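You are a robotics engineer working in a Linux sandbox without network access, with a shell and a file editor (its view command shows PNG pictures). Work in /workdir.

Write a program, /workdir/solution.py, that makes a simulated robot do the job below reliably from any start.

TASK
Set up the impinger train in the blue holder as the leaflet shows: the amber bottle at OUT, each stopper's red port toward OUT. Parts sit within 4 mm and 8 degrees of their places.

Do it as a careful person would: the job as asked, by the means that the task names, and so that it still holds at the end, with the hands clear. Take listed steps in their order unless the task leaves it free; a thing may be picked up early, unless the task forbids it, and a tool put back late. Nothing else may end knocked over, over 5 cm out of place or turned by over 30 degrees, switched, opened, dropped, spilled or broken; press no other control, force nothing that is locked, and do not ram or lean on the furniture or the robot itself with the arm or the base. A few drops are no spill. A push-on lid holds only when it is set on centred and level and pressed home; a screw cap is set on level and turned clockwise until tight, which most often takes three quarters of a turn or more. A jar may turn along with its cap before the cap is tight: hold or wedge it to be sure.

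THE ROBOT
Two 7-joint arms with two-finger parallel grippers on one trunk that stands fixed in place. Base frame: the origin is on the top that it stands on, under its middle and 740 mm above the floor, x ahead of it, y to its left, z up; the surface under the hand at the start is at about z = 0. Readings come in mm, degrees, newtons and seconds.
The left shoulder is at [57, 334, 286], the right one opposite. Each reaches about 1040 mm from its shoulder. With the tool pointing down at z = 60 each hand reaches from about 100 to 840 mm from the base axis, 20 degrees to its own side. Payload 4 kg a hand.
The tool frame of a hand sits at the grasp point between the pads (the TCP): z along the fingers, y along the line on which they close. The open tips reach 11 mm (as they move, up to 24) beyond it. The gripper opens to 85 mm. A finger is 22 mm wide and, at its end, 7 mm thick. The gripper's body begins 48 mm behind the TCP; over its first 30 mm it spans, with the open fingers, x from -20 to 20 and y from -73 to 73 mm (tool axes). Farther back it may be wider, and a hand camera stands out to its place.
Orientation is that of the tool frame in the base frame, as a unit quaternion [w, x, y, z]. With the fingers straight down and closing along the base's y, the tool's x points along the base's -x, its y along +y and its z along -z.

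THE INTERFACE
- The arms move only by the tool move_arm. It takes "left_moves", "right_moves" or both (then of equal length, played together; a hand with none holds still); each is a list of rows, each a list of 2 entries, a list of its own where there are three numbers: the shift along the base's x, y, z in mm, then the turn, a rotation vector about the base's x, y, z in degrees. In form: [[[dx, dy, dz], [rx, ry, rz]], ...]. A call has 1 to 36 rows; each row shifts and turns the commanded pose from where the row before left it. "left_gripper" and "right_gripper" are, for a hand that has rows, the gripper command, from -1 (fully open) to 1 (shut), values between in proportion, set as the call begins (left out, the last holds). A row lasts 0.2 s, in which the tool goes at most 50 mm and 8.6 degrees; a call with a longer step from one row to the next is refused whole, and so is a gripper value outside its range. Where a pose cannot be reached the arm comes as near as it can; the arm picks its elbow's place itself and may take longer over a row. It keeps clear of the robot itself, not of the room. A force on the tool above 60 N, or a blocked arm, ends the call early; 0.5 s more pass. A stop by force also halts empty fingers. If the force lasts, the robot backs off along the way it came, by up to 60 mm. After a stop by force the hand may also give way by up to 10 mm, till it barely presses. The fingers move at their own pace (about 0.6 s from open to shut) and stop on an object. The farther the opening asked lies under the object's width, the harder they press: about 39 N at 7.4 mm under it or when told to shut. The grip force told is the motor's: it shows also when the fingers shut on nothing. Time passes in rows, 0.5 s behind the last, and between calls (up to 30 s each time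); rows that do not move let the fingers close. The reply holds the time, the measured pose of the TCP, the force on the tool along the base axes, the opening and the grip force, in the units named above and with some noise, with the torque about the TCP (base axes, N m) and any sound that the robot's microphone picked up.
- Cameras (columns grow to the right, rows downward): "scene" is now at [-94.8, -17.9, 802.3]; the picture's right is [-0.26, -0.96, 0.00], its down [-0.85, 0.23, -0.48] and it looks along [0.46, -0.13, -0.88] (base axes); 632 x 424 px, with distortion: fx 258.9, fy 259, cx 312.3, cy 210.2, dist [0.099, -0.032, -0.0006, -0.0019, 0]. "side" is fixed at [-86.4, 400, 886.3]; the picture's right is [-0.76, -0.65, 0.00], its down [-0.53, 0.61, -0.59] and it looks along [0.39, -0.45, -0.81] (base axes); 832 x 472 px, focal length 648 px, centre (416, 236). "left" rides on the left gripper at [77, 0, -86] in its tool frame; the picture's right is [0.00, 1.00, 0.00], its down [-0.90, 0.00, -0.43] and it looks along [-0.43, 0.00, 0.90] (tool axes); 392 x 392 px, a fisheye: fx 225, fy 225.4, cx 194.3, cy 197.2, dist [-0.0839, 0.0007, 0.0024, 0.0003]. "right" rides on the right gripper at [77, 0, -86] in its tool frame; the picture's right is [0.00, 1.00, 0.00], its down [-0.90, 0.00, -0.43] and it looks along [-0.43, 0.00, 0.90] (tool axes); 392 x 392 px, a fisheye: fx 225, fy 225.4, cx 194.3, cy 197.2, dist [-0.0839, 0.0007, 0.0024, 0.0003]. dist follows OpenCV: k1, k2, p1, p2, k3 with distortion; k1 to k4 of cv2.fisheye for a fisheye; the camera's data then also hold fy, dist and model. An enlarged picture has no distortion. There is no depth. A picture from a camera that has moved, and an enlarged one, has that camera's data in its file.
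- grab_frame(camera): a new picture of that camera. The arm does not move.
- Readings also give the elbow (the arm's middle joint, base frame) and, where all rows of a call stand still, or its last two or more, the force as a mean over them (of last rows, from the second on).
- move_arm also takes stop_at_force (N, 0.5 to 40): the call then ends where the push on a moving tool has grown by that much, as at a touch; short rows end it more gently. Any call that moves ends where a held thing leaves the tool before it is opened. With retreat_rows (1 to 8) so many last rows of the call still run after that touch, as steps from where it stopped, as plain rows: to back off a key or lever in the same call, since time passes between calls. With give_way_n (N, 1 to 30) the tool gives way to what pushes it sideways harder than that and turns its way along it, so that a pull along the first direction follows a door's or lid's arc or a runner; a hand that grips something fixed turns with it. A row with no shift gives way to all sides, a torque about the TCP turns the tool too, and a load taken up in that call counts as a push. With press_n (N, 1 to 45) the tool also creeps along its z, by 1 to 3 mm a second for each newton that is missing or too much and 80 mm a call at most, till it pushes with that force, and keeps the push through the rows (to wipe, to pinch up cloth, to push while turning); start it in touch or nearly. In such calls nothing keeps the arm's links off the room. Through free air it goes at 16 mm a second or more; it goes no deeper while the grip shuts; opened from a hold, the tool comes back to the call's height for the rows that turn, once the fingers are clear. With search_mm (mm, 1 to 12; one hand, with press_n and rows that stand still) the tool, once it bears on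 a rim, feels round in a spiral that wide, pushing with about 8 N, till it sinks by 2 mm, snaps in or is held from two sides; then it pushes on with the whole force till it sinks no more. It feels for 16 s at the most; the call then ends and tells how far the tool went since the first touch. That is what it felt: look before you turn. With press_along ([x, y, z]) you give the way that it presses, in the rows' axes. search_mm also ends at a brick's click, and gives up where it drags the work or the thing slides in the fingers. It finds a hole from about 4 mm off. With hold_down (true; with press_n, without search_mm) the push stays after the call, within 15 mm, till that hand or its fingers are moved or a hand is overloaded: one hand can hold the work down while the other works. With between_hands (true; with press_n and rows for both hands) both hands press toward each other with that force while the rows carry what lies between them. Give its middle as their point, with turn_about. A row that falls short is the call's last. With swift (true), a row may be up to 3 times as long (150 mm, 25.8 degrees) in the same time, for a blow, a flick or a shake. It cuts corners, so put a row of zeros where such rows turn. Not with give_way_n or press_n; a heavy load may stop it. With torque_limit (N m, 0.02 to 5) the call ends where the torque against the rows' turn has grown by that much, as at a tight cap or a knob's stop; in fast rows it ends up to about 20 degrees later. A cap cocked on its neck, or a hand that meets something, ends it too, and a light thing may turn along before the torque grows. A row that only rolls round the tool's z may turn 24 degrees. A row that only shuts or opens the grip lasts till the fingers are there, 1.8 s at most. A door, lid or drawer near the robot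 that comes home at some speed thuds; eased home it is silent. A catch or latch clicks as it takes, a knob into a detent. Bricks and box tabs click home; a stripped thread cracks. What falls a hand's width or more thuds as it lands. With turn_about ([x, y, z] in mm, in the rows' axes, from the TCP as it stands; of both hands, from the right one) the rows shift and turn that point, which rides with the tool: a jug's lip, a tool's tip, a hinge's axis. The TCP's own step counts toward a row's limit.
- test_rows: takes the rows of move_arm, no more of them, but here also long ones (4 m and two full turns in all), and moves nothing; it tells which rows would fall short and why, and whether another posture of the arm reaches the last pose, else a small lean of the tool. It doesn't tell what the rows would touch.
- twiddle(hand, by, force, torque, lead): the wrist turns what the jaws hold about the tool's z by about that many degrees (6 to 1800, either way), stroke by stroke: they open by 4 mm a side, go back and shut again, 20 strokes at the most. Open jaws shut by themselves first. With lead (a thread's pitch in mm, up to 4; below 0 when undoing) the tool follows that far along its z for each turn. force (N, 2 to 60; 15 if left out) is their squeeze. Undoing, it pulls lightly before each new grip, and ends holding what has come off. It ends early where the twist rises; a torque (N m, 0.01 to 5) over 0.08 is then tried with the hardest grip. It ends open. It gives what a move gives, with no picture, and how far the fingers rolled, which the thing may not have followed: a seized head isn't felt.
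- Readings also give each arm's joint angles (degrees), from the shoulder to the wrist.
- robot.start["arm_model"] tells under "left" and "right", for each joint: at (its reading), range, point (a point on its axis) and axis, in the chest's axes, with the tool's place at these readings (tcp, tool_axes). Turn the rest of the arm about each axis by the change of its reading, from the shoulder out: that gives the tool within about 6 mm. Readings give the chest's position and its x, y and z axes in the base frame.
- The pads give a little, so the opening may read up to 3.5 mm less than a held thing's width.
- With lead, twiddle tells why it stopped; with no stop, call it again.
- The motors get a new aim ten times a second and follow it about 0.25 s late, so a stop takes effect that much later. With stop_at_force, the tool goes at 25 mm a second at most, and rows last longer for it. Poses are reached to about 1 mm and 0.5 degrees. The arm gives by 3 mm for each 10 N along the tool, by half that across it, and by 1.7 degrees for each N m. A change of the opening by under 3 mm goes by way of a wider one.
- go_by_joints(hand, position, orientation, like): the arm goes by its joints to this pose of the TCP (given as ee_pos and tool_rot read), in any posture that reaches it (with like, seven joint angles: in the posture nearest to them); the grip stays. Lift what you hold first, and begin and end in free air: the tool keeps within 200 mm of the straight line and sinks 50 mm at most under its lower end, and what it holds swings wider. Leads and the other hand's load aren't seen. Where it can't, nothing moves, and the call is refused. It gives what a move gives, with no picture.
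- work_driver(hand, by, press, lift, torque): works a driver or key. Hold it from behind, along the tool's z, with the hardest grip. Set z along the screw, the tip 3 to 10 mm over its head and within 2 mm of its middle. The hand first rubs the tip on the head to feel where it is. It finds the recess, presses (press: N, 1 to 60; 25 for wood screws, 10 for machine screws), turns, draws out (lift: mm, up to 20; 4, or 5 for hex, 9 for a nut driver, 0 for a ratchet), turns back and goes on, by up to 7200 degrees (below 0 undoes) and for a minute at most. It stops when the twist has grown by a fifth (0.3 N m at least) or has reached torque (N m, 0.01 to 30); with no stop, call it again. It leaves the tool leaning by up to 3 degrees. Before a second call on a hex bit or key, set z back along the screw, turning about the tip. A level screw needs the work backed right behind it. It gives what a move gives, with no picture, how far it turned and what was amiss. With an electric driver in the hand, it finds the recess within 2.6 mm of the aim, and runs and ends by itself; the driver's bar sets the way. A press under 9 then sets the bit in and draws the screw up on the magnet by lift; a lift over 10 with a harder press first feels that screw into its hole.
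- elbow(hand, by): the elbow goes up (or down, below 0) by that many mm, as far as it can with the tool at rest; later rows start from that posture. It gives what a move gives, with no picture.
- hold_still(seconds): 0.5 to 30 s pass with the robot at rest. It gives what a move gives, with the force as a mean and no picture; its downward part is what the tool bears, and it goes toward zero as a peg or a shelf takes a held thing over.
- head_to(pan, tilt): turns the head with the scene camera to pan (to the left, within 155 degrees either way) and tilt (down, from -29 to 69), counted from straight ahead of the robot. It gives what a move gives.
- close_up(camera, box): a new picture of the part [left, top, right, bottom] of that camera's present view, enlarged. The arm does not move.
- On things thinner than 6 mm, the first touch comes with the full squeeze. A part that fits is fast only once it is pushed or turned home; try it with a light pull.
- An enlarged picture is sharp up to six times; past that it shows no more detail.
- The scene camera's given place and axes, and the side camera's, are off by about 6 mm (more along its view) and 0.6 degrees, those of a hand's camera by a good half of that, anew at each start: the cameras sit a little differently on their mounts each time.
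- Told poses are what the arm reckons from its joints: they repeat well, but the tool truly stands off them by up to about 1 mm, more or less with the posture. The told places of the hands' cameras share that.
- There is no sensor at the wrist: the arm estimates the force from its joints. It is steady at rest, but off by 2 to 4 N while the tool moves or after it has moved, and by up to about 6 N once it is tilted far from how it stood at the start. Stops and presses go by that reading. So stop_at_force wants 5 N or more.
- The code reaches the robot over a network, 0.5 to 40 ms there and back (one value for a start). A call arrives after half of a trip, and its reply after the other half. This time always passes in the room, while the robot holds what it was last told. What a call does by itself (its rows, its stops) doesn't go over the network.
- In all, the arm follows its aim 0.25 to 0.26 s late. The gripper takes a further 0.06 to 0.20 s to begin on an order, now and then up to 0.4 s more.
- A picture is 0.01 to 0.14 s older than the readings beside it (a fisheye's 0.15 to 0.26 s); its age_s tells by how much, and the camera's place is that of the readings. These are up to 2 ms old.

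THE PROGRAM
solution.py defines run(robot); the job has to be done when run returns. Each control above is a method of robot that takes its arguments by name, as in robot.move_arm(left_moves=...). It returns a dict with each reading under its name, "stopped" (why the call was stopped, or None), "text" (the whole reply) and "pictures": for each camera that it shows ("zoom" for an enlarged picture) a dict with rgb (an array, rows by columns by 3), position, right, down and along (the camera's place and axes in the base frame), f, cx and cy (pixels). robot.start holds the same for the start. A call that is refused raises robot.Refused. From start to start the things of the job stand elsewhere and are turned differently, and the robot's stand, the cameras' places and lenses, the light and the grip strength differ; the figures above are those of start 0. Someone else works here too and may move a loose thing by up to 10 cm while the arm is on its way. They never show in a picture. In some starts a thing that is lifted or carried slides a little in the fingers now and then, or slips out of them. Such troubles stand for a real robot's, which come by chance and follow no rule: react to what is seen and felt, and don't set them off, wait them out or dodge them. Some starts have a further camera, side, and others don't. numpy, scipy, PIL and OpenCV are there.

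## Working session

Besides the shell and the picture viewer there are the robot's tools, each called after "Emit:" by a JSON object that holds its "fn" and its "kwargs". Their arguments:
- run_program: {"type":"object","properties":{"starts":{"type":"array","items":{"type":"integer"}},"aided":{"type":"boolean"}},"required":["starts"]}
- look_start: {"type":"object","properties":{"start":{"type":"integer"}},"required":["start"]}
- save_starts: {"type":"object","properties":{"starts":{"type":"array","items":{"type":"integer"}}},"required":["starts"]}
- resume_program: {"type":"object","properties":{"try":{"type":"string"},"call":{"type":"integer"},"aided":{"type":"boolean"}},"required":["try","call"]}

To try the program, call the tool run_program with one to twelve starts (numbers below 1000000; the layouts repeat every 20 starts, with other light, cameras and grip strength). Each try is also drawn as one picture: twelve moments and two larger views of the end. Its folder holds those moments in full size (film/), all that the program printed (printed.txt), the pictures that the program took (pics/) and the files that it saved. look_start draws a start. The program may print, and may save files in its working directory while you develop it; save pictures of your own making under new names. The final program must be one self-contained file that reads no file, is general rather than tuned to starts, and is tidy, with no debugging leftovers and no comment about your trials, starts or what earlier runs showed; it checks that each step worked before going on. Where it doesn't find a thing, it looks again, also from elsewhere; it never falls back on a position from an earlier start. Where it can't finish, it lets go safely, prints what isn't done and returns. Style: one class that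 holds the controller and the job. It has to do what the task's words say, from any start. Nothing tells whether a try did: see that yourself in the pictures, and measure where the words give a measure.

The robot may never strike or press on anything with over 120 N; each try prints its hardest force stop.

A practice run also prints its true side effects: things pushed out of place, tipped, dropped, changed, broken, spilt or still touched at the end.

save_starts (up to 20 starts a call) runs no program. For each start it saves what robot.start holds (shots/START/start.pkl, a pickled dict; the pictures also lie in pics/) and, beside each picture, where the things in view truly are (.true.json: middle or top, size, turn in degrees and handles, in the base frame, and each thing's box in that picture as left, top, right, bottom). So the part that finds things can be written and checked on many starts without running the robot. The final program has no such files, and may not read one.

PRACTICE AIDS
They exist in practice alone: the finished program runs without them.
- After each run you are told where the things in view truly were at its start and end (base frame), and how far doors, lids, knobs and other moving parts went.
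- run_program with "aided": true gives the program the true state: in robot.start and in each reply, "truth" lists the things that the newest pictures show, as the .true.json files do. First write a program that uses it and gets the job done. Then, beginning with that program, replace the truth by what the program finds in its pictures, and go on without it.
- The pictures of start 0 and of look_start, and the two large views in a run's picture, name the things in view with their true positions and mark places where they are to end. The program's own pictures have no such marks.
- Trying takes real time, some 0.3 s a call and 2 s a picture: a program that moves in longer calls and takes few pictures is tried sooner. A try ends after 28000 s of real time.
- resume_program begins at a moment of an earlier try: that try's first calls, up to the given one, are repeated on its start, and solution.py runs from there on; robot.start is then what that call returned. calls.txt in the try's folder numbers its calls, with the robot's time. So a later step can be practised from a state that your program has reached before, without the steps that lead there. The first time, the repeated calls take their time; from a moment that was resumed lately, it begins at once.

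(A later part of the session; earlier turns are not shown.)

```bash
cd /workdir && sed -n 1,420p src/e_job.py
```

```text
# ---------------------------------------------------------------- the job

STILL = [[0, 0, 0], [0, 0, 0]]
GAP = 5  # how far over its socket a part is measured for the last time
FLAT = 0.45  # the sine of the slope under which a view no longer tells how far away a thing stands
DETOUR = 400  # the cost of setting a part down to take it anew
TRIES, SURVEYS = 12, 9


def without(things, *left_out):
    return [thing for thing in things if all(thing is not other for other in left_out)]


def downward(*steps):
    return [[[0, 0, -float(step)], [0, 0, 0]] for step in steps]


def outside(beyond):
    """The distance to a box from how far a point lies beyond each pair of its faces."""
    return length(np.maximum(beyond, 0)) + np.minimum(beyond.max(-1), 0)


class ImpingerJob:
    """Drives the robot through the leaflet's steps. A step that goes wrong raises RuntimeError and is tried again."""

    def __init__(self, robot):
        self.robot = robot
        self.troubles = RuntimeError, ValueError, LookupError, cv2.error, robot.Refused
        self.now = robot.start
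        self.lenses = {}
        self.mounts = {hand: CAMERA for hand in HANDS}
        self.shunned = {hand: [] for hand in HANDS}
        self.hand = None
        self.order = None
        self.held = None
        self.lost = None
        self.holder = None
        self.fixtures = []
        self.loose = []
        self.slots = []
        self.surveys = 0

    # ------------------------------------------------------------ the controller

    def call(self, control, **arguments):
        reply = getattr(self.robot, control)(**arguments)
        if "left_ee_pos" in reply:
            self.now = reply
        return reply

    def reading(self, name):
        return self.now[f"{self.hand}_{name}"]

    def tool(self):
        return rigid(Rotation.from_quat(np.roll(self.reading("tool_rot"), -1)).as_matrix(), self.reading("ee_pos"))

    def switch_to(self, hand):
        self.hand = hand
        self.order = self.tool()

    def play(self, rows, width=None, **options):
        """Runs rows on the working hand and keeps track of its commanded pose; returns why they were stopped."""
        if width is not None:
            options[f"{self.hand}_gripper"] = float(np.clip(1 - 2 * width / 85, -1, 1))
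        stopped = None
        while rows and not stopped:
            batch, rows = rows[:36], rows[36:]
            stopped = self.call("move_arm", **{f"{self.hand}_moves": batch}, **options)["stopped"]
            for step, twist in batch:
                self.order = placed(turn(twist) @ self.order, self.order[:3, 3] + step)
            astray = stopped or apart(self.order, self.tool()) > 1.8
            self.order = between(self.order, self.tool(), 1 if astray else 0.3)
        if self.held and self.reading("width") < self.held.width - 4:
            name, self.held, self.lost = self.held.kind.name, None, self.tool()[:3, 3]
            raise RuntimeError(f"the {name} left the fingers")
        return stopped

    def rows_to(self, poses, pace):
        """Rows that go straight from the commanded pose to each of these in turn."""
        legs = zip([self.order, *poses], poses)
        return [row for leg in legs if apart(*leg) > 0.05 for row in rows_along(leg, pace)] + [STILL]

    def rise(self, height, pace):
        self.play(self.rows_to([shift(z=height) @ self.order], pace))

    def creep(self, *poses):
        """Goes straight through the poses at a crawl; tells whether the hand met something on the way."""
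        if self.play(self.rows_to(poses, 5), stop_at_force=9):
            return True
        self.confirm(poses[-1])
        return False

    def confirm(self, pose):
        """Gives up the step, and shuns this pose from now on, unless the hand has got there."""
        if apart(self.tool(), pose) > 6:
            self.shunned[self.hand].append(pose)
            raise RuntimeError("the arm fell short")

    def climb(self):
        """Goes up to where the arm can swing freely, edging toward the middle of its reach if it has to."""
        for edge in (0, 20, 40, 60, 80):
            height = 340 - self.order[2, 3]
            if height < 15:
                return
            inward = unit((self.aloft(self.order) - self.order)[:3, 3] * [1, 1, 0])
            self.play(self.rows_to([shift(*edge * inward + height * Z) @ self.order], 30))
        raise RuntimeError("the arm cannot get up")

    def by_joints(self, pose):
        side = HANDS[self.hand]
        like = posture(self.hand, pose)[0] * [-side, 1, 1, 1, side, 1, -side]
        self.call("go_by_joints", hand=self.hand, position=pose[:3, 3].tolist(), like=like.tolist(),
                  orientation=np.roll(Rotation.from_matrix(pose[:3, :3]).as_quat(), 1).tolist())
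        self.order = self.tool()

    def aloft(self, pose, radius=420, roll=0):
        """A pose high above the table on the way from the arm's base to this one."""
        way = bearing(pose[:3, 3] - shoulder(self.hand))
        return shift(*shoulder(self.hand)[:2]) @ turn(way * Z) @ shift(radius, 0, 400) @ turn(roll * Z) @ OUTWARD

    def untwist(self, goal):
        """Brings the arm back to its plain posture with the elbow up, ready to go on to a goal."""
        self.climb()
        roll = np.clip(posture(self.hand, goal)[0][6], -150, 150)
        for way in ((self.order, 420, roll), (self.order, 420, 0), (self.order, FOREARM, 0), (goal, 420, roll)):
            with suppress(self.robot.Refused):
                return self.by_joints(self.aloft(*way))

    def travel(self, pose, width=None):
        """Goes up, round and down to a pose, clear of all that is known."""
        for again in (False, True):
            if again or abs(self.reading("joint angles")[2]) > 70:
                self.untwist(pose)
            arc = self.route(pose)
            rows = self.rows_to([arc[0]], 35)[:-1] + rows_along(arc, 42)
            rows += rows_along([arc[-1], pose], 24) if arc[-1][2, 3] > pose[2, 3] + 0.1 else []
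            stopped = self.play(rows + [STILL], width)
            if stopped:
                raise RuntimeError(f"the arm was stopped: {stopped}")
            if apart(self.tool(), pose) < 6:
                break
        self.confirm(pose)

    def balls(self, hand):
        """A hand and what it holds as balls in the tool frame."""
        balls = tool_balls(round(self.now[f"{hand}_width"]))
        return np.vstack([balls, part_balls(self.held.kind, self.held.pose)]) if self.held else balls

    def route(self, pose):
        """An arc to above a pose, raised and drawn in until the hand and what it holds pass everything."""
        balls, gaps, ends = self.balls(self.hand), self.obstacles(fixed=False), np.array([self.order, pose])
        near = length((pose - self.order)[:2, 3]) < 110 and length(turn_of(pose @ inverse(self.order))) < 35
        wanted = min(20, gaps(ends, balls).min() - 1) if near else 20
        options = []
        for inward in (0, 80, 160):
            arc = swing(self.hand, *ends, -HANDS[self.hand] * self.reading("joint angles")[6], inward)
            hanging = -(arc[:, 2, :3] @ balls[:, :3].T - balls[:, 3]).min()
            for height in np.arange(min(ends[:, 2, 3].min() if near else 135 + hanging, 470), 480, 15):
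                arc[:, 2, 3] = np.linspace(*np.maximum(ends[:, 2, 3], height), len(arc))
                options.append((round(gaps(arc, balls).min()), arc.copy()))
                if options[-1][0] >= wanted:
                    return arc
        return max(options, key=lambda option: option[0])[1]

    def parking(self):
        side = HANDS[self.hand]
        return shift(300, 620 * side, 420) @ turn(-40 * side * Z) @ OUTWARD

    def use(self, hand):
        """Makes this the working hand; the other one waits out of the way."""
        if hand != self.hand:
            if apart(self.order, self.parking()) > 10:
                self.travel(self.parking())
            self.switch_to(hand)

    # ------------------------------------------------------------ cameras

    def look(self, point, radius, camera=None):
        """An enlarged picture of what lies within a radius of a point."""
        camera = camera or self.hand
        lens = self.lenses[camera]
        pose = self.tool() @ self.mounts[camera] if camera in HANDS else camera_pose(lens)
        rim = apply(inverse(pose), point) + radius * np.array([X, Y, -X, -Y])
        angles = np.arctan2(length(rim[:, :2]), rim[:, 2])
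        spans = angles * (1 + lens["dist"][0] * angles ** 2) if camera in HANDS else np.tan(np.minimum(angles, 1.3))
        pixels = lens["f"] * spans[:, None] * unit(rim[:, :2]) + [lens["cx"], lens["cy"]]
        size = np.array(lens["rgb"].shape[1::-1])
        half = np.clip(np.ptp(pixels, axis=0).max() / 2, 20, size.min() / 2)
        middle = np.clip(pixels.mean(0), half, size - half)
        shot = self.call("close_up", camera=camera, box=[*(middle - half).tolist(), *(middle + half).tolist()])
        shot = next(iter(shot["pictures"].values()))
        pose = camera_pose(shot) @ (inverse(CAMERA) @ self.mounts[camera] if camera in HANDS else np.eye(4))
        return picture(shot["rgb"], pose, shot["f"], (shot["cx"], shot["cy"]))

    def look_at(self, points, margin):
        """A picture of the hand's camera that takes in all these points."""
        eye = (self.tool() @ self.mounts[self.hand])[:3, 3]
        rays = unit(np.array(points) - eye)
        a, b = rays[list(np.unravel_index((rays @ rays.T).argmin(), (len(rays),) * 2))]
        distance = length(points[0] - eye)
        return self.look(eye + distance * unit(a + b), distance * length(a - b) / 2 + margin)

    def frame(self, camera):
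        self.lenses[camera] = self.call("grab_frame", camera=camera)["pictures"][camera]

    def calibrate(self):
        """Finds how the hand's camera sits on its mount from the finger pads that it sees."""
        self.frame(self.hand)
        for twist in (0, 60, -60):
            if twist:
                self.travel(self.parking() @ turn(twist * Z))
            views = []
            for width, points, radius in ((85, [(0, -45, -8), (0, 45, -8)], 28), (40, [(0, 0, 5)], 42)):
                self.play([STILL] * 4, width)
                for point in points:
                    pic = self.look(apply(self.tool(), point), radius)
                    views.append((picture(pic.rgb, CAMERA, pic.focal, pic.centre), pad_edges(self.reading("width"))))
            shifts = shifts_within((7, 7, 14), (0.5, 0.5, 1.5)) @ CAMERA[:3, :3].T
            pose = best_shift(views, np.eye(4), shifts, 2.0, blur=2.5)[1]
            pose = align(views, pose, CAMERA, (3, 3, 4, 0.3, 0.3, 0.3), (6, 4, 3, 2, 2), 1.0)
            if min(agreement(pic, form, pose) for pic, form in views) > 0.4:
                self.mounts[self.hand] = inverse(pose) @ CAMERA
                return
        raise RuntimeError(f"the {self.hand} camera does not show its fingers")

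    def screen(self, *shown):
        """Tells which points the hand, the holder or a part other than those shown hides from an eye."""
        tool, width = self.tool(), self.reading("width")
        others = [(part.kind, part.pose) for part in without(self.seated(), *shown)]
        others += [(part.kind, tool @ part.pose) for part in without([self.held], None, *shown)]
        into_holder = inverse(self.holder.pose @ HOLDER.middle)

        def hides(points, eye):
            covered = behind_fingers(tool, width, points, eye)
            ahead = points[:, None] + unit(eye - points)[:, None] * np.arange(0, 70, 4)[:, None]
            covered |= (abs(apply(into_holder, ahead)) < HOLDER.half - 1).all(-1).any(1)
            for what, pose in others:
                if len(points) and length((points - pose[:3, 3])[:, :2]).min() < 110:
                    covered |= hidden(what.form.opaque, apply(inverse(pose), points), apply(inverse(pose), eye))
            return covered
        return hides

    def viewpoint(self, hand, point, tips, like=None):
        """The cheapest pose, with its cost, from which the hand sees a point from above, its tips at this height."""
        outward = bearing(point - shoulder(hand))
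        like = outward if like is None else bearing(like[:3, 0] - like[:3, 2] * like[2, 0] / like[2, 2])
        poses, costs = [], []
        choices = grid(range(-180, 180, 20), (20, 60, 100, 140), (0, 45, 100), (0, 18))
        for way, back, rise, lean in choices.reshape(-1, 4):
            pose = turn(lean * apply(turn(outward * Z), Y)) @ turn((like + way) * Z) @ OUTWARD
            poses.append(placed(pose, (point - back * pose[:3, 0]) * [1, 1, 0] + (tips + 22 + rise) * Z))
            costs.append(abs(way) / 5 + abs(back - 20) / 5 + rise / 3 + lean)
        poses = np.array(poses)
        slack = posture(hand, poses)[1]
        costs = np.array(costs) + np.where(slack > 0, 2 * np.maximum(0, 10 - slack), np.inf)
        gaps, balls = self.obstacles(), self.balls(hand)
        screens = [s for s in self.solids(True) if length((s.start - point)[:2]) > 35]
        best = np.inf, None
        for i in np.argsort(costs):
            if costs[i] >= best[0]:
                break
            camera = poses[i] @ CAMERA
            if angle_between(point - camera[:3, 3], camera[:3, 2]) < 42 and gaps(poses[i:i + 1], balls)[0] > 8:
                cost = costs[i] + 15 * hidden(screens, point + 12 * np.array([X, Y, -X, -Y]), camera[:3, 3]).sum()
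                best = min(best, (cost, poses[i]), key=lambda option: option[0])
        return best

    def go_over(self, point, tips, width=85, like=None):
        """Takes the hand that is best placed over a point, if any is; like is a hand with its next pose."""
        options = []
        for hand in HANDS:
            liked = bool(like) and like[0] == hand
            cost, pose = self.viewpoint(hand, point, tips, like[1] if liked else None)
            cost += length((point - shoulder(hand))[:2]) / 10 + 12 * (hand != self.hand) - 60 * liked
            options.append((cost, hand, pose))
        _, hand, pose = min(options, key=lambda option: option[0])
        if pose is not None:
            self.use(hand)
            self.travel(pose, width)
        return pose is not None

    def portrait(self, part):
        """A picture of a part that is not in the hand."""
        corners = apply(part.pose, np.vstack([end for s in seen_as(part.kind, part.pose).solids for end in s.ends]))
        middle = (corners.min(0) + corners.max(0)) / 2
        return self.look(middle, length(corners - middle).max() + 16)

    def sight(self, pic, part, reach, freedom, turns=((0, 0, 0),)):
        """Measures such a part; returns how well it shows.

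        The turns are tried first. They and the freedom count about level axes, x along a part that lies.
        """
        level = shift(*mark_of(part)) @ turn(bearing(part.pose[:3, 2]) * Z)
        guesses = [level @ turn(turned) @ inverse(level) @ part.pose for turned in turns]
        form, frame = seen_as(part.kind, part.pose), inverse(part.pose) @ level
        part.pose, score = locate(pic, form, guesses, frame, (reach, reach, 0), freedom, self.screen(part))
        return score

    # ------------------------------------------------------------ what stands where

    def seated(self, until=None):
        """The parts of the train as it stands now, or as it will stand when a slot's turn has come."""
        return without([slot.part for slot in self.slots if slot.done or until and slot.number < until.number], None)

    def solids(self, fixed, skip=(), until=None):
        """The parts, and with fixed the robot's own columns, as solids in the base frame."""
        sure = [part for part in self.loose if part.score > 0.42 or part.kind.colour and part.pose[2, 2] > 0.9]
        parts = without(sure + self.seated(until), *skip)
        return ROBOT * fixed + [solid(*apply(part.pose, [s.start, s.start + s.long * s.axes[2]]), max(s.radii))
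                                for part in parts for s in part.kind.form.solids]

    def obstacles(self, skip=(), fixed=True, until=None):
        """A function that gives, for each tool pose, how far its balls stay from everything."""
        solids = self.solids(fixed, skip, until)
        starts, axes = np.array([[s.start, s.axes[2]] for s in solids]).reshape(-1, 2, 3).transpose(1, 0, 2)
        halves, radii = np.array([[s.long / 2, max(s.radii)] for s in solids]).reshape(-1, 2).T
        middles, spans = starts + halves[:, None] * axes, (60 + halves + radii)[:, None]
        boxes = [(inverse(thing.pose @ thing.kind.middle), thing.kind.half) for thing in self.fixtures]

        def gaps(poses, balls):
            points = np.einsum("pij,bj->pbi", poses[:, :3, :3], balls[:, :3]) + poses[:, None, :3, 3]
            gap = points[..., 2] + 8
            for into, half in boxes:
                gap = np.minimum(gap, outside(abs(apply(into, points)) - half))
            points = points.reshape(-1, 3)
            close = ((middles > points.min(0) - spans) & (middles < points.max(0) + spans)).all(1)
            if close.any():
                along = points @ axes[close].T - (middles * axes)[close].sum(1)
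                squared = (points ** 2).sum(1)[:, None] - 2 * points @ middles[close].T + (middles[close] ** 2).sum(1)
                side = np.sqrt(np.maximum(squared - along ** 2, 0)) - radii[close]
                away = outside(np.stack([side, abs(along) - halves[close]], -1))
                gap = np.minimum(gap, away.min(1).reshape(gap.shape))
            return (gap - balls[:, 3]).min(1)
        return gaps

    def prepare(self):
        """Takes both hands out of the way and calibrates their cameras."""
        for hand in HANDS:
            self.switch_to(hand)
            self.rise(400 - self.order[2, 3], 40)
        for hand in sorted(HANDS, key=lambda hand: -self.now[f"{hand}_ee_pos"][1] * HANDS[hand]):
            self.switch_to(hand)
            self.by_joints(self.parking())
        for hand in HANDS:
            self.use(hand)
            self.calibrate()

    def head_on(self, point, radius):
        self.call("head_to", pan=float(bearing(point + 90 * X)), tilt=60)
        self.frame("scene")
        return self.look(point, radius, "scene")

    def find_station(self):
        """Finds the holder, its OUT end and the fixed things around it."""
        for x, y in ((300, -200), (300, 150), (300, -500), (300, 450), (550, -300), (550, 300)):
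            holder = holder_in(self.head_on(np.array([x, y, HOLDER_TOP]), 300))
            if holder is not None:
                break
        else:
            raise RuntimeError("the blue holder is not in sight")
        pic = self.head_on(holder[:3, 3], 190)
        holder = next(pose for pose in (holder_in(pic), holder) if pose is not None)
        self.holder = SimpleNamespace(kind=HOLDER, pose=holder)
        self.fixtures = [self.holder]
        for what, guess, radius, reach in ((LEAFLET, shift(0, 200), 380, 140), (PLATE, shift(200), 230, 100)):
            pic_of = self.look(apply(holder @ guess @ what.middle, (0, 0, what.half[2])), radius, "scene")
            pose = spot(pic_of, what.form, holder @ guess, reach, range(-14, 15, 2), 4)
            if pose is not None or what is LEAFLET:
                self.fixtures.append(SimpleNamespace(kind=what, pose=holder @ guess if pose is None else pose))
        self.fixtures.append(SimpleNamespace(kind=WALL, pose=holder))
        top = apply(holder, HOLDER_TOP * Z)
        for tips in (260, 330):
            exact = holder_in(self.look(top, 150)) if self.go_over(top, tips) else None
            if exact is not None:
                break
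        else:
            raise RuntimeError("the hand's camera does not show the holder")
        exact = exact if exact[:3, 0] @ holder[:3, 0] > 0 else exact @ turn(180 * Z)
        for thing in self.fixtures:
            thing.pose = shift(*(exact - holder)[:3, 3]) @ thing.pose
        self.holder.pose = exact if shows_arrow(pic, holder) else exact @ turn(180 * Z)
        self.slots = train(self.holder)
        for slot in self.slots:
            if slot.kind is not TUBE:
                slot.part = SimpleNamespace(kind=FITTED if slot.kind is STOPPER else slot.kind, pose=self.target(slot))

    def note(self, pic, close, fallen):
        """Enters the loose parts in a picture into the map; a close one overrules what was seen before."""
        gaps, fingers = self.obstacles(self.loose), self.screen()

        def in_sight(point, eye):
            ray = point + np.arange(2, min(eye[2] - point[2], 260), 6)[:, None] * (eye - point) / (eye - point)[2]
            return (length((point - self.holder.pose[:3, 3])[:2]) < 700 and not fingers(point[None], eye)[0]
                    and gaps(np.eye(4)[None], np.pad(ray, ((0, 0), (0, 1))))[0] > 0)

        for old in self.loose * close:
            if in_full(pic, old.kind, old.pose) and in_sight(mark_of(old), pic.eye):
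                pose = resting_fit(pic, old.kind, old.pose, 1.5, fingers)
                old.score = min(old.score, agreement(pic, seen_as(old.kind, pose), pose, 1.5, fingers))
        settled = without(KINDS, *[slot.kind for slot in self.slots if not slot.done])
        finds = detect(pic, without(KINDS, *settled), in_sight, fingers, fallen)
        for part in finds:
            rivals = [old for old in self.loose if overlap(part, old)]
            part.misses = max([old.misses for old in rivals if old.kind is part.kind], default=0)
            if all(part.score + 0.25 * (close and old.kind is part.kind) > old.score for old in rivals):
                self.loose = without(self.loose, *rivals) + [part]
        self.loose = [part for part in self.loose if part.score > 0.3 + 0.3 * any(part.kind is k for k in settled)]
        return [part for part in self.loose if any(part is find for find in finds)]

    def scan(self, point, again):
        """Looks for loose parts around a point of the table."""
        if self.go_over(point, 290):
            self.note(self.look(point, 165), again, again)

    def survey(self, wanted=None):
        """Looks over the table around the holder, from other places each time, until the wanted kind shows."""
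        again = self.surveys > 0
        aside = (0, 110, 55, 165)[self.surveys % 4]
```

```bash
cd /workdir && sed -n 421,830p src/e_job.py
```

```text
        self.surveys += 1
        lanes = np.arange(-440 - 220 * again, 441 + 220 * again, 220) + aside + self.holder.pose[1, 3]
        reaches = np.arange(115 - aside / 2, 620 + 100 * again, 215)
        cells = [np.array([x, y, 20]) for i, y in enumerate(lanes) for x in reaches[::(-1) ** i]]
        leaflets = [inverse(thing.pose) for thing in self.fixtures if thing.kind is LEAFLET]
        for cell in cells[::1 if self.hand == "right" else -1]:
            covered = any(abs(x) < 120 and y > 100 for x, y, _ in (apply(into, cell) for into in leaflets))
            away = cell - self.holder.pose[:3, 3]
            if not covered and length(away) < 640 and away[0] < 380:
                self.attempt(self.scan, cell, again)
            if any(part.kind is wanted and part.score > 0.5 and not part.misses for part in self.loose):
                return
        tubes = np.array([part.pose[:3, 3] for part in self.loose if part.kind is TUBE and part.pose[2, 2] > 0.9])
        tubes = tubes[length(tubes - np.median(tubes, 0)) < 90] if len(tubes) else tubes
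        if len(tubes) > 1 and not any(thing.kind is RACK for thing in self.fixtures):
            along = np.linalg.svd(tubes - tubes.mean(0))[2][0]
            self.fixtures.append(SimpleNamespace(kind=RACK, pose=shift(*tubes.mean(0)[:2]) @ turn(bearing(along) * Z)))

    def doubt(self, part):
        """A cost for trusting a find that is faint, far from the holder or has been missed before."""
        away = length((part.pose - self.holder.pose)[:2, 3])
        return 1500 * max(0, 0.55 - part.score) + 5 * max(0, away - 480) + 150 * part.misses

    def seek(self, slot):
        """A loose part for a slot, seen afresh from above."""
        if self.lost is not None:
            place, self.lost = self.lost, None
            self.scan(np.append(place[:2], 15), True)
        while True:
            parts = [part for part in self.loose if part.kind is slot.kind and part.misses < 3 * self.surveys]
            if not parts:
                if self.surveys == SURVEYS:
                    raise RuntimeError(f"no {slot.kind.name} is in sight")
                self.survey(slot.kind)
                continue
            parts = sorted(parts, key=self.doubt)[:4]
            part = self.revisit(min(parts, key=lambda p: min(self.plan(p, slot).cost, 500) + self.doubt(p)), slot)
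            if part:
                return part

    def revisit(self, part, slot):
        """Looks at a part afresh from above, if need be twice; gives it as it stands now, or None if it is gone."""
        point, way = mark_of(part), self.plan(part, slot)
        like = way.hand and (way.hand, part.pose @ way.grasp)
        for aside in (0, 70)[:1 + (part.score > 0.38)]:
            away = aside * unit((point - self.holder.pose[:3, 3]) * [1, 1, 0])
            if self.go_over(point + away, 215 + 0.4 * point[2], 60, like):
                finds = self.note(self.look(point, 125), True, slot.tries > 1 or part.pose[2, 2] < 0.9)
                finds = [find for find in finds if find.kind is slot.kind]
                if finds:
                    return min(finds, key=lambda find: length(mark_of(find) - point) - 300 * find.score)
        self.loose = without(self.loose, part)
        return None

    # ------------------------------------------------------------ planning

    def skew(self, part):
        """By how much a seated part has to turn to point toward OUT."""
        return wrap(bearing(self.holder.pose[:3, 0]) - bearing(part.pose[:3, 0]))

    def target(self, slot):
        """Where a slot's part belongs. Going in there, it also draws a slightly skewed stopper straight."""
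        mouths = np.array([apply(below.part.pose @ turn(np.clip(self.skew(below.part), -6, 6) * Z), socket)
                           for below, socket in slot.sockets])
        way = bearing(mouths[1] - mouths[0] if len(mouths) > 1 else self.holder.pose[:3, 0])
        return shift(*mouths.mean(0) - slot.depth * Z) @ turn(way * Z)

    def strain(self, hand, tools, width, gaps, rise):
        """How awkward and how tight it is to get to each of these tool poses, and up from there."""
        top = max(rise + 30, 200 - tools[:, 2, 3].min())
        slack = posture(hand, np.array([tools, shift(z=top / 2) @ tools, shift(z=top) @ tools]))[1].min(0)
        fit = (slack > 0) & (lean_of(tools) < STEEPEST + 4)
        costs = np.where(fit, 4 * np.maximum(0, 12 - slack), np.inf)
        for pose in self.shunned[hand]:
            costs += 150 * (length((tools - pose)[:, :3, 3]) < 70) * (tools[:, :3, 2] @ pose[:3, 2] > 0.97)
        if fit.any():
            tools = tools[fit]
            steps = tools, shift(z=5) @ tools, shift(z=25) @ tools, tools @ shift(z=-25), tools @ shift(z=-50)
            room = gaps(np.vstack(steps), tool_balls(width)).reshape(len(steps), -1)
            costs[fit] += np.where(room.min(0) > 0.3, 2 * np.maximum(0, 8 - room[1:].min(0)) ** 2, np.inf)
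        return costs

    def way_in(self, hand, slot, grasp, width, gaps):
        """The cost of the best turn about its axis with which a part, held so, goes into its slot, and that turn.

        It favours a wrist in mid range and a camera on the OUT side, where the train is not built yet.
        """
        spins = np.array([turn(angle * Z) for angle in range(0, 360, slot.kind.period)])
        tools = self.target(slot) @ spins @ grasp
        costs = self.strain(hand, tools, round(width) + RELEASE, gaps, slot.depth)
        costs += abs(posture(hand, tools)[0][:, 6]) / 15 + 8 * (1 - tools[:, :3, 0] @ self.holder.pose[:3, 0])
        return costs.min(), spins[costs.argmin()]

    def plan(self, part, slot, later=False):
        """The best hand and grasp to take a part to its slot, or to a free spot if none leads there.

        With later, the part is taken only when the slot's turn has come.
        """
        gaps, at_slot = self.obstacles([part], until=slot if later else None), self.obstacles([part], until=slot)
        ways = grasps(part.kind, part.pose)
        tools = np.array([part.pose @ way.grasp for way in ways]).reshape(-1, 4, 4)
        rng = np.random.default_rng(slot.tries)
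        options = []
        for hand in HANDS:
            reach = sum(length((thing.pose[:3, 3] - shoulder(hand))[:2]) for thing in (part, self.holder))
            extra = reach / 25 + 10 * (hand != self.hand)
            options += [(way.cost + extra + 25 * part.misses * rng.random(), hand, way)
                        for way, slack in zip(ways, posture(hand, tools)[1]) if slack > 0]
        best = SimpleNamespace(cost=np.inf, hand=None)
        for cost, hand, way in sorted(options, key=lambda option: option[0]):
            if cost >= best.cost:
                break
            cost += self.strain(hand, (part.pose @ way.grasp)[None], way.width + OPENING, gaps, slot.depth)[0]
            if cost < best.cost:
                cost += min(self.way_in(hand, slot, way.grasp, way.width, at_slot)[0], DETOUR + 3 * lean_of(way.grasp))
                if cost < best.cost:
                    best = SimpleNamespace(**{**vars(way), "cost": cost, "hand": hand})
        return best

    def free_spot(self, slot):
        """A resting pose beside the holder for the held part, from which it can be taken to its slot."""
        held, gaps = self.held, self.obstacles()
        lying = held.kind.rests[1][0]
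        lying = lying @ turn((bearing(-lying[2]) - bearing(held.pose[2])) * (held.kind is not BEND) * Z)
        stances = [lying] if held.kind is TUBE else [np.eye(4), lying]
        spots = np.array([self.holder.pose @ shift(x, y) for x in range(-320, 321, 40) for y in (-150, -115, 110)])
        spots = spots[(gaps(spots, np.array([[0, 0, 60, 50]])) > 0) & (spots[:, 0, 3] > 150)]
        poses = np.array([spot @ turn(way * Z) @ shift(*-apply(stance, held.point)[:2]) @ stance
                          for spot in spots for way in range(0, 360, 30) for stance in stances]).reshape(-1, 4, 4)
        costs = self.strain(self.hand, poses @ inverse(held.pose), round(held.width) + RELEASE, gaps, 40)
        costs += np.random.default_rng(slot.tries).uniform(0, 20, len(poses)) + 100 * (poses[:, 2, 2] < 0.9)
        options = [(costs[i] + self.plan(SimpleNamespace(kind=held.kind, pose=poses[i], misses=0), slot, True).cost, i)
                   for i in np.argsort(costs)[:12] if np.isfinite(costs[i])]
        if not options:
            raise RuntimeError(f"there is no room to set the {held.kind.name} down")
        return poses[min(options)[1]]

    # ------------------------------------------------------------ taking and putting

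    def grip(self, part, slot):
        """Closes the fingers on a part; returns how it is held."""
        what, way = part.kind, self.plan(part, slot)
        part.misses += 1
        if not way.hand:
            raise RuntimeError(f"the fingers cannot get at the {what.name}")
        self.use(way.hand)
        self.travel(part.pose @ way.grasp @ shift(z=-40), way.width + OPENING)
        before, lying = part.pose, part.pose[2, 2] < 0.9
        spins = [0, -15, 15, 30][:4 if what is BARB else 1]
        turns = grid(spins, [0], [0, -5, 5]) if lying else grid([0], [0], spins)
        freedom = np.array([3, 3, 0, 4 * (lying and what is BARB), 0, 6 * (lying or what.period > 15)])
        if self.sight(self.portrait(part), part, 7, freedom, turns.reshape(-1, 3)) < 0.35:
            self.lost = mark_of(part)
            raise RuntimeError(f"the {what.name} is not where it was")
        if what is BARB:
            way.grasp = turn(-turn_of(inverse(before) @ part.pose)[2] * Z) @ way.grasp
        if self.creep(part.pose @ way.grasp @ shift(z=-38), part.pose @ way.grasp):
            raise RuntimeError(f"the fingers met something on their way to the {what.name}")
        if self.sight(self.portrait(part), part, 2.4, freedom / 2) < 0.28:
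            self.lost = mark_of(part)
            raise RuntimeError(f"the {what.name} is not between the fingers")
        if apart(self.order, part.pose @ way.grasp) > 0.9:
            self.creep(part.pose @ way.grasp)
        self.play([STILL] * 4, max(0, way.width - 9))
        if abs(self.reading("width") - way.width) > 3.5:
            raise RuntimeError(f"the fingers did not get the {what.name}")
        pose = inverse(self.tool()) @ part.pose
        pose = shift(y=-apply(pose, way.point)[1]) @ pose
        return SimpleNamespace(kind=what, pose=pose, taken=pose, point=way.point, width=self.reading("width"),
                               origin=part.pose)

    def pick_up(self, part, slot):
        self.held = self.grip(part, slot)
        self.loose = without(self.loose, part)
        self.rise(135 if part.kind is TUBE else 40, 12)

    def check_grip(self, pic):
        """Measures how the held part sits in the fingers, and gives up the step if it has slid.

        One picture tells little along the line of sight, so a shift along that line does not count as a slide.
        """
        held, tool, screen = self.held, self.tool(), self.screen(self.held)
        what, closing = held.kind, held.taken[1, :3]
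        across = unit(np.cross(closing, Z))
        frame = rigid(np.stack([across, closing, np.cross(across, closing)], 1), held.point)
        taken = tool @ held.taken @ frame
        ray = unit(apply(inverse(taken), pic.eye))
        rolling = X * (what is BEND and held.width < 20) + Z * (what is STOPPER)
        turns = np.array([0.5, 1.5, 1.5 * (what.period > 15)])

        def fit(moves, reach, freedom):
            guesses = [taken @ move @ inverse(frame) for move in moves]
            pose, score = locate(pic, what.form, guesses, frame, reach, freedom, screen)
            return inverse(tool) @ pose, score

        def fit_near(move):
            if abs(ray[2]) < FLAT:
                return fit([move], (0, 1.2, 1.8), [0.2, 0.7, 1, *turns - Y + rolling])
            return fit([move], (1.8, 1.2, 0), [1, 0.7, 0.2, *turns + rolling])

        held.pose, score = fit_near(np.eye(4))
        if score < 0.62:
            rolls = range(-24, 25, 8) if rolling.any() else [0]
            moves = [shift(z=-drop) @ turn(tilt * Y) @ turn(roll * rolling) for roll in rolls
                     for drop in range(0, 25 if what.width == 36 else 9, 8) for tilt in range(-24, 25, 6)]
            move = inverse(held.taken @ frame) @ fit(moves, (7, 0, 4.2), [3, 0.7, 4.5, *turns + 3 * Y + 5 * rolling])[0]
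            moved, turned = (move @ frame)[:3, 3], turn_of(move @ frame)
            moved, turned = moved * (length(np.cross(moved, ray)) > 3), turned * (abs(turned) > (4, 7, 4))
            slid, better = fit_near(placed(turn(turned), moved))
            if better > max(score + 0.1, 0.35):
                held.pose = held.taken = slid
                raise RuntimeError(f"the {what.name} slid in the fingers")

    def aim(self, slot, reach, least):
        """Measures the sockets and the held part in one picture; tells whether the sockets showed well enough."""
        tool = self.tool()
        points = [apply(self.target(slot), slot.depth * Z), (tool @ self.held.pose)[:3, 3], tool[:3, 3]]
        points += [apply(below.part.pose, socket) for below, socket in slot.sockets]
        pic = self.look_at(points, 44 if slot.kind.width > 30 else 31)
        self.check_grip(pic)
        shown = True
        for below, socket in slot.sockets:
            part = below.part
            ray = unit(apply(inverse(part.pose), pic.eye) - socket)
            frame, steep = shift(*socket) @ turn(bearing(ray) * Z), ray[2] > FLAT
            freedom = [3 if steep else 0.2, 3, 0, 0, 0, 0.3 if part is self.holder else 4 * (part.kind.period == 360)]
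            pose, score = locate(pic, part.kind.form, [part.pose], frame, (reach * steep, reach, 0), freedom,
                                 self.screen(part))
            shown &= score > least
            part.pose = pose if score > least else part.pose
        return shown

    def stand_off(self, hover, slot):
        """A pose beside and above this one from which the camera sees the sockets past the held part."""
        aside = unit(hover[:3, 0] * [1, 1, 0]) * (32 + slot.kind.width)
        gaps, balls = self.obstacles(), self.balls(self.hand)
        for share in (1, 0.6, 0):
            for rise in range(20, 100, 10):
                pose = shift(*(rise * Z - share * aside)) @ hover
                across = np.linspace(shift(z=-12) @ pose, shift(z=rise - 12) @ hover, 6)
                if posture(self.hand, pose)[1] > 0 and gaps(across, balls).min() > 4:
                    return pose
        return shift(z=40) @ hover

    def insert(self, slot, spin):
        """Puts the held part into its sockets and pushes it home."""
        def tool_at(height):
            return shift(z=height) @ self.target(slot) @ spin @ inverse(self.held.pose)

        self.travel(self.stand_off(tool_at(slot.depth + GAP), slot))
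        if not self.aim(slot, 5, 0.38):
            raise RuntimeError(f"the socket for the {slot.kind.name} does not show")
        hover = tool_at(slot.depth + GAP)
        self.creep(placed(hover, np.append(hover[:2, 3], self.order[2, 3])), hover)
        self.aim(slot, 1.8, 0.55)
        strides = int(np.ceil((slot.depth - 12) / 5))
        rows = downward(*[1.5] * 9, *np.diff(np.linspace(12, slot.depth, strides + 1)), *[1.5] * 12)
        felt = self.play(self.rows_to([tool_at(slot.depth + GAP)], 5) + rows, stop_at_force=12)
        felt = felt or self.reading("ft_force")[2] > 6
        robust = slot.kind.width > 30 or slot.jams > 0
        if felt and robust and (self.tool() - tool_at(0))[2, 3] > 4:
            self.play([STILL] * 3, press_n=15, search_mm=3 + min(slot.jams, 2), press_along=[0, 0, -1])
        if not felt or not -6.5 < (self.tool() - tool_at(0))[2, 3] < 4:
            slot.jams += 1
            raise RuntimeError(f"the {slot.kind.name} does not go in")

    def release(self, held):
        """Opens the fingers and backs off; returns the part as it was left."""
        part = SimpleNamespace(kind=held.kind, pose=self.tool() @ held.pose, score=0.6, misses=0)
        self.held = None
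        self.play([STILL] * 3, held.width + RELEASE)
        self.play(self.rows_to([self.order @ shift(z=-40)], 10))
        return part

    def set_down(self, pose):
        """Lowers the held part by feel to a resting pose and lets it go."""
        clear = 110 if self.held.kind is TUBE and pose[2, 2] > 0.9 else 30
        self.travel(shift(z=clear) @ pose @ inverse(self.held.pose))
        self.check_grip(self.look(apply(self.tool() @ self.held.pose, self.held.kind.mark), 60))
        if not self.creep(*[shift(z=height) @ pose @ inverse(self.held.pose) for height in (clear - 2, 4)]):
            self.play(downward(*[1] * 12), stop_at_force=6)
        self.loose.append(self.release(self.held))
        self.loose[-1].pose = pose

    def shows_seated(self, slot):
        """Whether a slot's part shows in its place, from where the hand is or else from above."""
        part, place = slot.part, self.target(slot)[:3, 3]
        upright = placed(turn(bearing(part.pose[:3, 0]) * Z), place)
        lean = 5 * (slot.depth == PLUG and slot.kind is not STOPPER)
        turns = np.unique(lean * grid([-1, 0, 1], [-1, 0, 1], [0]).reshape(-1, 3), axis=0)
        for least in (0.45, 0.33):
            part.pose = upright
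            pic = self.portrait(part)
            score = self.sight(pic, part, 3.6, [1.5, 1.5, 0, lean / 4, lean / 4, 4 * (part.kind.period > 15)], turns)
            if score > least and (part.kind is FITTED or colour_match(pic, part.kind, part.pose) > 0.15):
                return True
            if least > 0.4:
                self.go_over(apply(upright, part.kind.mark), 215)
        return False

    def straighten(self, slot):
        """Turns a seated stopper until its red port points toward OUT."""
        for _ in range(3):
            part = slot.part
            if abs(self.skew(part)) < (4.5 if part.kind is STOPPER else 6):
                return
            held = self.grip(part, slot)
            self.creep(part.pose @ turn(self.skew(part) * Z) @ inverse(part.pose) @ self.order)
            slot.part = self.release(held)
            self.shows_seated(slot)

    def fill(self, slot):
        """One try at a slot."""
        if not self.held:
            self.pick_up(self.seek(slot), slot)
        cost, spin = self.way_in(self.hand, slot, inverse(self.held.pose), self.held.width, self.obstacles())
        if np.isinf(cost) or (slot.jams == 3 and slot.kind is not TUBE):
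            self.set_down(self.free_spot(slot))
            slot.jams += slot.jams == 3
            return
        self.insert(slot, spin)
        slot.part, slot.done = self.release(self.held), True
        self.inspect(slot)
        if slot.kind is TUBE:
            slot.part, slot.sockets[0][0].part.kind = None, FITTED

    def inspect(self, slot):
        """Opens a slot again if its part does not show there, and sets a stopper straight that is turned."""
        if not self.shows_seated(slot):
            slot.done, self.lost = False, self.target(slot)[:3, 3]
            raise RuntimeError(f"the {slot.part.kind.name} does not show in its place")
        if slot.kind is STOPPER:
            self.straighten(slot)

    def move_aside(self, part, slot):
        """Moves a part to a free spot if the train would come to stand in the fingers' way."""
        if self.plan(part, slot, True).cost > self.plan(part, slot).cost + 60:
            part = self.revisit(part, slot)
            if part:
                self.pick_up(part, slot)
                self.set_down(self.free_spot(slot))

    def attempt(self, step, *arguments):
        """Runs a step and tells whether it ran through; after a mishap the hand backs off upward."""
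        try:
            step(*arguments)
            return True
        except self.troubles as trouble:
            print(trouble)
        try:
            if not self.held:
                self.play([STILL] * 3, min(85, self.reading("width") + RELEASE))
            self.rise(np.clip(270 - self.order[2, 3], 0, 130), 15)
        except self.troubles as trouble:
            print(trouble)
        return False

    def make_room(self):
        """Takes the small parts away that stand too close to the holder."""
        for slot in {slot.kind.name: slot for slot in self.slots if slot.depth == PLUG}.values():
            for _ in range(3):
                for part in self.loose:
                    beside = (abs(apply(inverse(self.holder.pose), mark_of(part))[:2]) < (190, 100)).all()
                    if beside and part.kind is slot.kind and part.score > 0.42 and not self.held:
                        self.attempt(self.move_aside, part, slot)
                self.put_away()

    def build(self):
        """Fills the open slots in order and then looks the train over; tells whether there is more to do."""
        for slot in self.slots:
            while not slot.done:
                if slot.tries == TRIES:
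                    return False
                slot.tries += 1
                self.attempt(self.fill, slot)
        for slot in self.slots:
            if slot.depth == PLUG:
                self.attempt(self.go_over, mark_of(slot.part), 205)
                self.attempt(self.inspect, slot)
        return not all(slot.done for slot in self.slots)

    def put_away(self):
        """Puts a part that is still held back where it was, or else on a free spot."""
        for back in (True, False, True, False):
            if self.held:
                slot = next(slot for slot in self.slots if slot.kind is self.held.kind)
                self.attempt(lambda: self.set_down(self.held.origin if back else self.free_spot(slot)))

    def run(self):
        if all(self.attempt(step) for step in (self.prepare, self.find_station, self.survey)):
            self.make_room()
            while not self.held and self.build():
                print("going over the train again")
        self.put_away()
        self.attempt(self.travel, self.parking())
        undone = [slot.kind.name for slot in self.slots if not slot.done] if self.slots else ["everything"]
        undone += ["turning a stopper's red port toward OUT" for part in self.seated()
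                   if part.kind.colour == "red" and abs(self.skew(part)) > 7]
        print("not done: " + ", ".join(undone) if undone else "the train is set up")


def run(robot):
    ImpingerJob(robot).run()
```

```bash
cd /workdir && cat tools/devwrap.py tmp/exp.py tools/t12.py tools/sub.py tools/lg.sh
```

```text
# ================= development logging (not part of the final file)
import pickle as _pk, time as _tm, traceback as _tb
np.set_printoptions(suppress=True, linewidth=200, precision=1)
_LOG = open('log.txt', 'w'); _FITS = []; _CALLS = []; _J = [None]
def _say(*a):
    print(*a, file=_LOG, flush=True)
_print0 = print
def print(*a, **k):
    if 'file' not in k and _J[0]: _print0('  !!', *a, file=_LOG, flush=True); a = (f'[{_J[0].step.split(" ")[0]}]', str(a[0])[:60])
    _print0(*a, **k)
_locate0 = locate
def _name(form):
    return next((k.name for k in KINDS if k.form is form), 'head' if form is TUBE_HEAD else 'holder' if form is HOLDER.form else 'fitted')
def _truth(name, pose):
    key = {'clear bottle': 'clear', 'amber bottle': 'amber', 'head': 'dip', 'dip tube': 'dip', 'glass bend': 'bend', 'inlet filter': 'filter', 'hose barb': 'barb', 'fitted': 'stopper'}.get(name, name)
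    c = apply(pose, [0, 0, {'clear': 50, 'amber': 50, 'dip': 58, 'filter': 23, 'barb': 23}.get(key, 20)])
    T = [t for t in _J[0].truth if key in t['name']]
    if not T: return f'c {c} yaw {bearing(pose[:3, 0]):.1f} tilt {angle_between(pose[:3, 2], Z):.1f}'
    t = min(T, key=lambda t: length(c - t['centre']))
    return f"c {c} err {c - t['centre']} yaw {bearing(pose[:3, 0]):.1f}/{t.get('yaw')} tilt {angle_between(pose[:3, 2], Z):.1f}/{t.get('tilt')}"
def locate(pic, form, guesses, frame, reach, freedom, screen):
    p, s = _locate0(pic, form, guesses, frame, reach, freedom, screen)
    j = _J[0]; import sys
    who = sys._getframe(1).f_code.co_name
    if who == 'sight': who = sys._getframe(2).f_code.co_name
    if who == 'fit': who = 'check_grip'
    wide = who == 'check_grip' and len(guesses) > 1
    if who == 'check_grip' and not wide and sys._getframe(2).f_code.co_name == 'fit_near' and 'move' in sys._getframe(3).f_locals: who = 'recheck'
    pose = j.tool() @ j.held.taken if wide or who == 'recheck' else guesses[len(guesses) // 2 if who == 'shows_seated' else 0]
    n = _name(form); d = inverse(pose @ frame) @ p @ frame; who += '*' * wide
    if not wide and (who != 'recheck' or length(d[:3, 3]) > 3 or length(turn_of(d)) > 4): _say(f'   fit #{getattr(pic, "n", 0)} {who} {n} s {s:.2f} d {d[:3, 3]} r {turn_of(d)}', _truth(n, p))
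    _FITS.append(dict(n=[getattr(pic, 'n', 0)], name=n, who=who, guess=pose, pose=p, score=s, frame=frame, reach=reach, freedom=freedom, tool=j.tool(), width=j.reading('width'),
                      cams=[(pic.pose, pic.focal, pic.centre)], held=j.held and (j.held.kind.name, j.held.pose, j.held.point, j.held.width), holder=j.holder.pose, hand=j.hand,
                      parts=[(p.kind.name, p.pose) for p in j.seated()], step=j.step))
    return p, s
def _short(parts):
    return ' '.join(f"{p.kind.name.split()[0][:5]}{'' if p.pose[2,2] > .9 else '_L'}({p.pose[0,3]:.0f},{p.pose[1,3]:.0f}):{p.score*100:.0f}" for p in parts)
_Base = ImpingerJob
class ImpingerJob(_Base):
    def __init__(self, robot):
        super().__init__(robot); _J[0] = self; self.truth = robot.start.get('truth', []); self.n = 0; self.t0 = _tm.time(); self.step = ''
    def call(self, control, **k):
        self.n += 1
        try: r = super().call(control, **k)
        except self.robot.Refused as e:
            _say(self.n, control, 'REFUSED', e); raise
        self.truth = r.get('truth', self.truth)
        _CALLS.append((self.n, control, k, {a: b for a, b in r.items() if a != 'pictures'}))
        if control in ('move_arm', 'go_by_joints'):
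            rows = k.get(f'{self.hand}_moves', []); d = np.sum([x[0] for x in rows], 0) if rows else ''
            extra = [l for l in r['text'].split('\n') if not l.startswith(('t:', 'left_', 'right_', 'chest', 'head pan', 'left joints', 'right joints'))]
            _say(self.n, f't{r["t"]:.0f}', self.hand[0], control[:4], len(rows), d, {a: (round(b, 2) if isinstance(b, float) else b) for a, b in k.items() if 'moves' not in a and control == 'move_arm'} or '',
                 '->', np.array(self.reading('ee_pos')), 'F', np.array(self.reading('ft_force')), 'w', self.reading('width'), self.reading('grip_force'), r['stopped'] or '', ' | '.join(extra)[:300])
        return r
    def look(self, *a, **k):
        p = super().look(*a, **k); p.n = self.n; return p
    def note(self, pic, *a, **k):
        f = super().note(pic, *a, **k)
        _say(f'   note #{pic.n}', _short(f))
        _FITS.append(dict(n=[pic.n], name='note', who='note', cams=[(pic.pose, pic.focal, pic.centre)], finds=[(p.kind.name, p.pose, p.score) for p in f], step=self.step, tool=self.tool(), width=self.reading('width'),
                          holder=self.holder.pose, fixtures=[(('HOLDER', 'LEAFLET', 'PLATE', 'RACK', 'WALL')[[t.kind is k for k in (HOLDER, LEAFLET, PLATE, RACK, WALL)].index(True)], t.pose) for t in self.fixtures],
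                          loose=[(p.kind.name, p.pose, p.score) for p in self.loose], parts=[(p.kind.name, p.pose) for p in self.seated()], hand=self.hand))
        return f
    def plan(self, part, slot, later=False):
        way = super().plan(part, slot, later); import sys
        if sys._getframe(1).f_code.co_name == 'move_aside': _say(f'  room? {part.kind.name} {part.pose[:3,3]} later {later} {way.hand} cost {way.cost:.0f}')
        if sys._getframe(1).f_code.co_name == 'grip':
            _say(f'  take {part.kind.name} {part.pose[:3,3]} {way.hand} cost {way.cost:.0f}', way.hand and f'lean {lean_of(part.pose@way.grasp):.0f}/{lean_of(way.grasp):.0f} w {way.width}')
        return way
    def set_down(self, pose):
        _say('  set down', pose[:3, 3], 'up', pose[:3, 2]); return super().set_down(pose)
    def attempt(self, step, *a):
        slot = a[-1] if a and hasattr(a[-1], 'sockets') else None
        if slot:
            i = [s is slot for s in self.slots].index(True)
            self.step = f'{i + {"inspect": 20, "move_aside": 40}.get(step.__name__, 0)} {step.__name__} {slot.kind.name} try {slot.tries}'
            _say(f'== {self.step} real {_tm.time() - self.t0:.0f} cpu {_tm.process_time():.0f}')
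        def traced(*a):
            try: step(*a)
            except (ValueError, LookupError, cv2.error): _say(_tb.format_exc()); raise
        try: return super().attempt(traced, *a)
        finally: self.dump()
    def survey(self, *a):
        super().survey(*a)
        _say('MAP', _short(self.loose))
        _say('FIX', [(t.pose[:3, 3].round(1).tolist(), round(float(bearing(t.pose[:3, 0])), 1)) for t in self.fixtures])
    def dump(self):
        _pk.dump(dict(fits=_FITS, calls=_CALLS, mounts=self.mounts), open('dev.pkl', 'wb'))
    def run(self):
        try: super().run()
        except Exception:
            _say(_tb.format_exc()); _print0(_tb.format_exc()[-600:])
        _say('END real', round(_tm.time() - self.t0), 'cpu', round(_tm.process_time())); self.dump()

_Dev = ImpingerJob
class ImpingerJob(_Dev):
    def __init__(self, robot):
        super().__init__(robot)
        self.rng = np.random.default_rng(int(abs(sum(robot.start['left_ee_pos']) + sum(robot.start['right_ee_pos'])) * 10))
        r = self.rng
        self.drops = {int(r.integers(0, 4)), int(r.integers(4, 8)), int(r.integers(8, 12)), int(r.integers(12, 17))}
        _say('DROPS', self.drops)
    def pick_up(self, part, slot):
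        super().pick_up(part, slot)
        if slot.number in self.drops and 'fill' in self.step:
            self.drops.discard(slot.number); r = self.rng
            if slot.kind is TUBE:
                goal = shift(*(unit((self.holder.pose - self.order)[:3, 3] * [1, 1, 0]) * r.uniform(10, 110))) @ self.order
            else:
                goal = shift(z=r.uniform(0, 25 if slot.number < 4 else 80)) @ self.order @ turn((25 if slot.number < 4 else 12) * r.choice([-1, 1]) * Y)
            self.play(self.rows_to([goal], 15))
            held, self.held = self.held, None
            self.play([STILL] * 4, held.width + 14)
            self.lost = self.tool()[:3, 3]
            raise RuntimeError(f'TEST drop of {slot.kind.name} at {self.lost}')
exec(open('tools/dev.py').read())
NM={'clear':CLEAR,'amber':AMBER,'stopper':STOPPER,'dip':TUBE,'bend':BEND,'filter':FILTER,'barb':BARB}
def mock(s):
    st=pickle.load(open(f'shots/{s}/start.pkl','rb')); j=ImpingerJob(SimpleNamespace(start=st,Refused=KeyError)); tr=truth0(s)
    tub=[t['centre'] for t in tr if t['name']=='dip tube']
    H=np.r_[np.mean(tub,0)[:2]-[30,370],0]
    j.holder=SimpleNamespace(kind=HOLDER,pose=shift(*H)@turn(-90*Z)); j.slots=train(j.holder)
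    j.fixtures=[j.holder,SimpleNamespace(kind=LEAFLET,pose=j.holder.pose@shift(0,200)),SimpleNamespace(kind=PLATE,pose=j.holder.pose@shift(230,30)),SimpleNamespace(kind=RACK,pose=shift(*H+[30,370,0]))]
    for t in tr:
        k=next((v for n,v in NM.items() if n in t['name']),None)
        if k:
            pose=shift(*t['centre'][:2],6*(k is TUBE))@turn(t['yaw']*Z)
            if t['tilt']>45: pose=shift(*t['centre'][:2])@turn(t['yaw']*Z)@k.rests[1][0]@shift(z=-20)
            j.loose.append(SimpleNamespace(kind=k,pose=pose,score=.8,misses=0))
    j.hand='right'
    return j
if __name__=='__main__':
  for s in map(int,sys.argv[1:]):
    j=mock(s); out=[]; t0=time.time()
    for slot in j.slots:
        P=[p for p in j.loose if p.kind is slot.kind]
        if not P: 
            out.append('?'); slot.part=SimpleNamespace(kind=slot.kind,pose=j.target(slot)); continue
        part,w=min([(p,j.plan(p,slot)) for p in P],key=lambda a:a[1].cost)
        if w.hand:
            j.hand=w.hand; c,sp=j.way_in(w.hand,slot,w.grasp,w.width,j.obstacles([part])); T=j.target(slot)@(sp)@w.grasp
            out.append(f"{slot.kind.name.split()[-1][:3]}:{w.hand[0]}{w.cost:.0f}/{angle_between((part.pose@w.grasp)[:3,2],-Z):.0f}@{bearing(T[:3,0]):.0f}{'' if np.isfinite(c) else ' SETDOWN'}")
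            if not np.isfinite(c):
                j.loose=without(j.loose,part); j.held=SimpleNamespace(kind=part.kind,pose=inverse(w.grasp),point=w.point,width=w.width,origin=part.pose); t1=time.time()
                p=j.free_spot(slot); j.held=None; w=j.plan(SimpleNamespace(kind=part.kind,pose=p,misses=0),slot); out.append(f"[{p[:3,3].round()} up {p[:3,2].round(1)} {w.hand} {w.cost:.0f} {time.time()-t1:.0f}s]")
        else: out.append(slot.kind.name+' NONE')
        j.loose=without(j.loose,part); slot.part=SimpleNamespace(kind=slot.kind,pose=j.target(slot))
    print(s,f'{time.time()-t0:.0f}s',' '.join(out))
def sub(f,a,b,n=1):
    s=open(f).read(); assert s.count(a)>=1,(f,a); assert n!=1 or s.count(a)==1,(f,a,s.count(a)); open(f,'w').write(s.replace(a,b))
G='src/a_geometry.py'; J='src/e_job.py'; F='src/c_find.py'; V='src/b_vision.py'; A='src/d_arm.py'; S='src/d_station.py'
#!/bin/bash
# usage: lg.sh run from to   (compact log between step numbers)
awk -v a="$2" -v b="$3" '/^== /{on=($2>=a && $2<=b)} on' /workdir/runs/$1/log.txt | sed -E 's/stopped in row ([0-9]+) \([a-z]+ hand\): the force on the tool changed.*/STOP \1/; s/\[ +/[/g; s/ +/ /g; s/ \]/]/g; s/.(left|right)_gripper.: /g/; s/.stop_at_force.: /saf/; s/, .press_along.: \[0, 0, -1\]//; s/ move / /; s/-0\. /0 /g; s/-0\.\]/0]/g; s/\. / /g; s/\.\]/]/g'
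```

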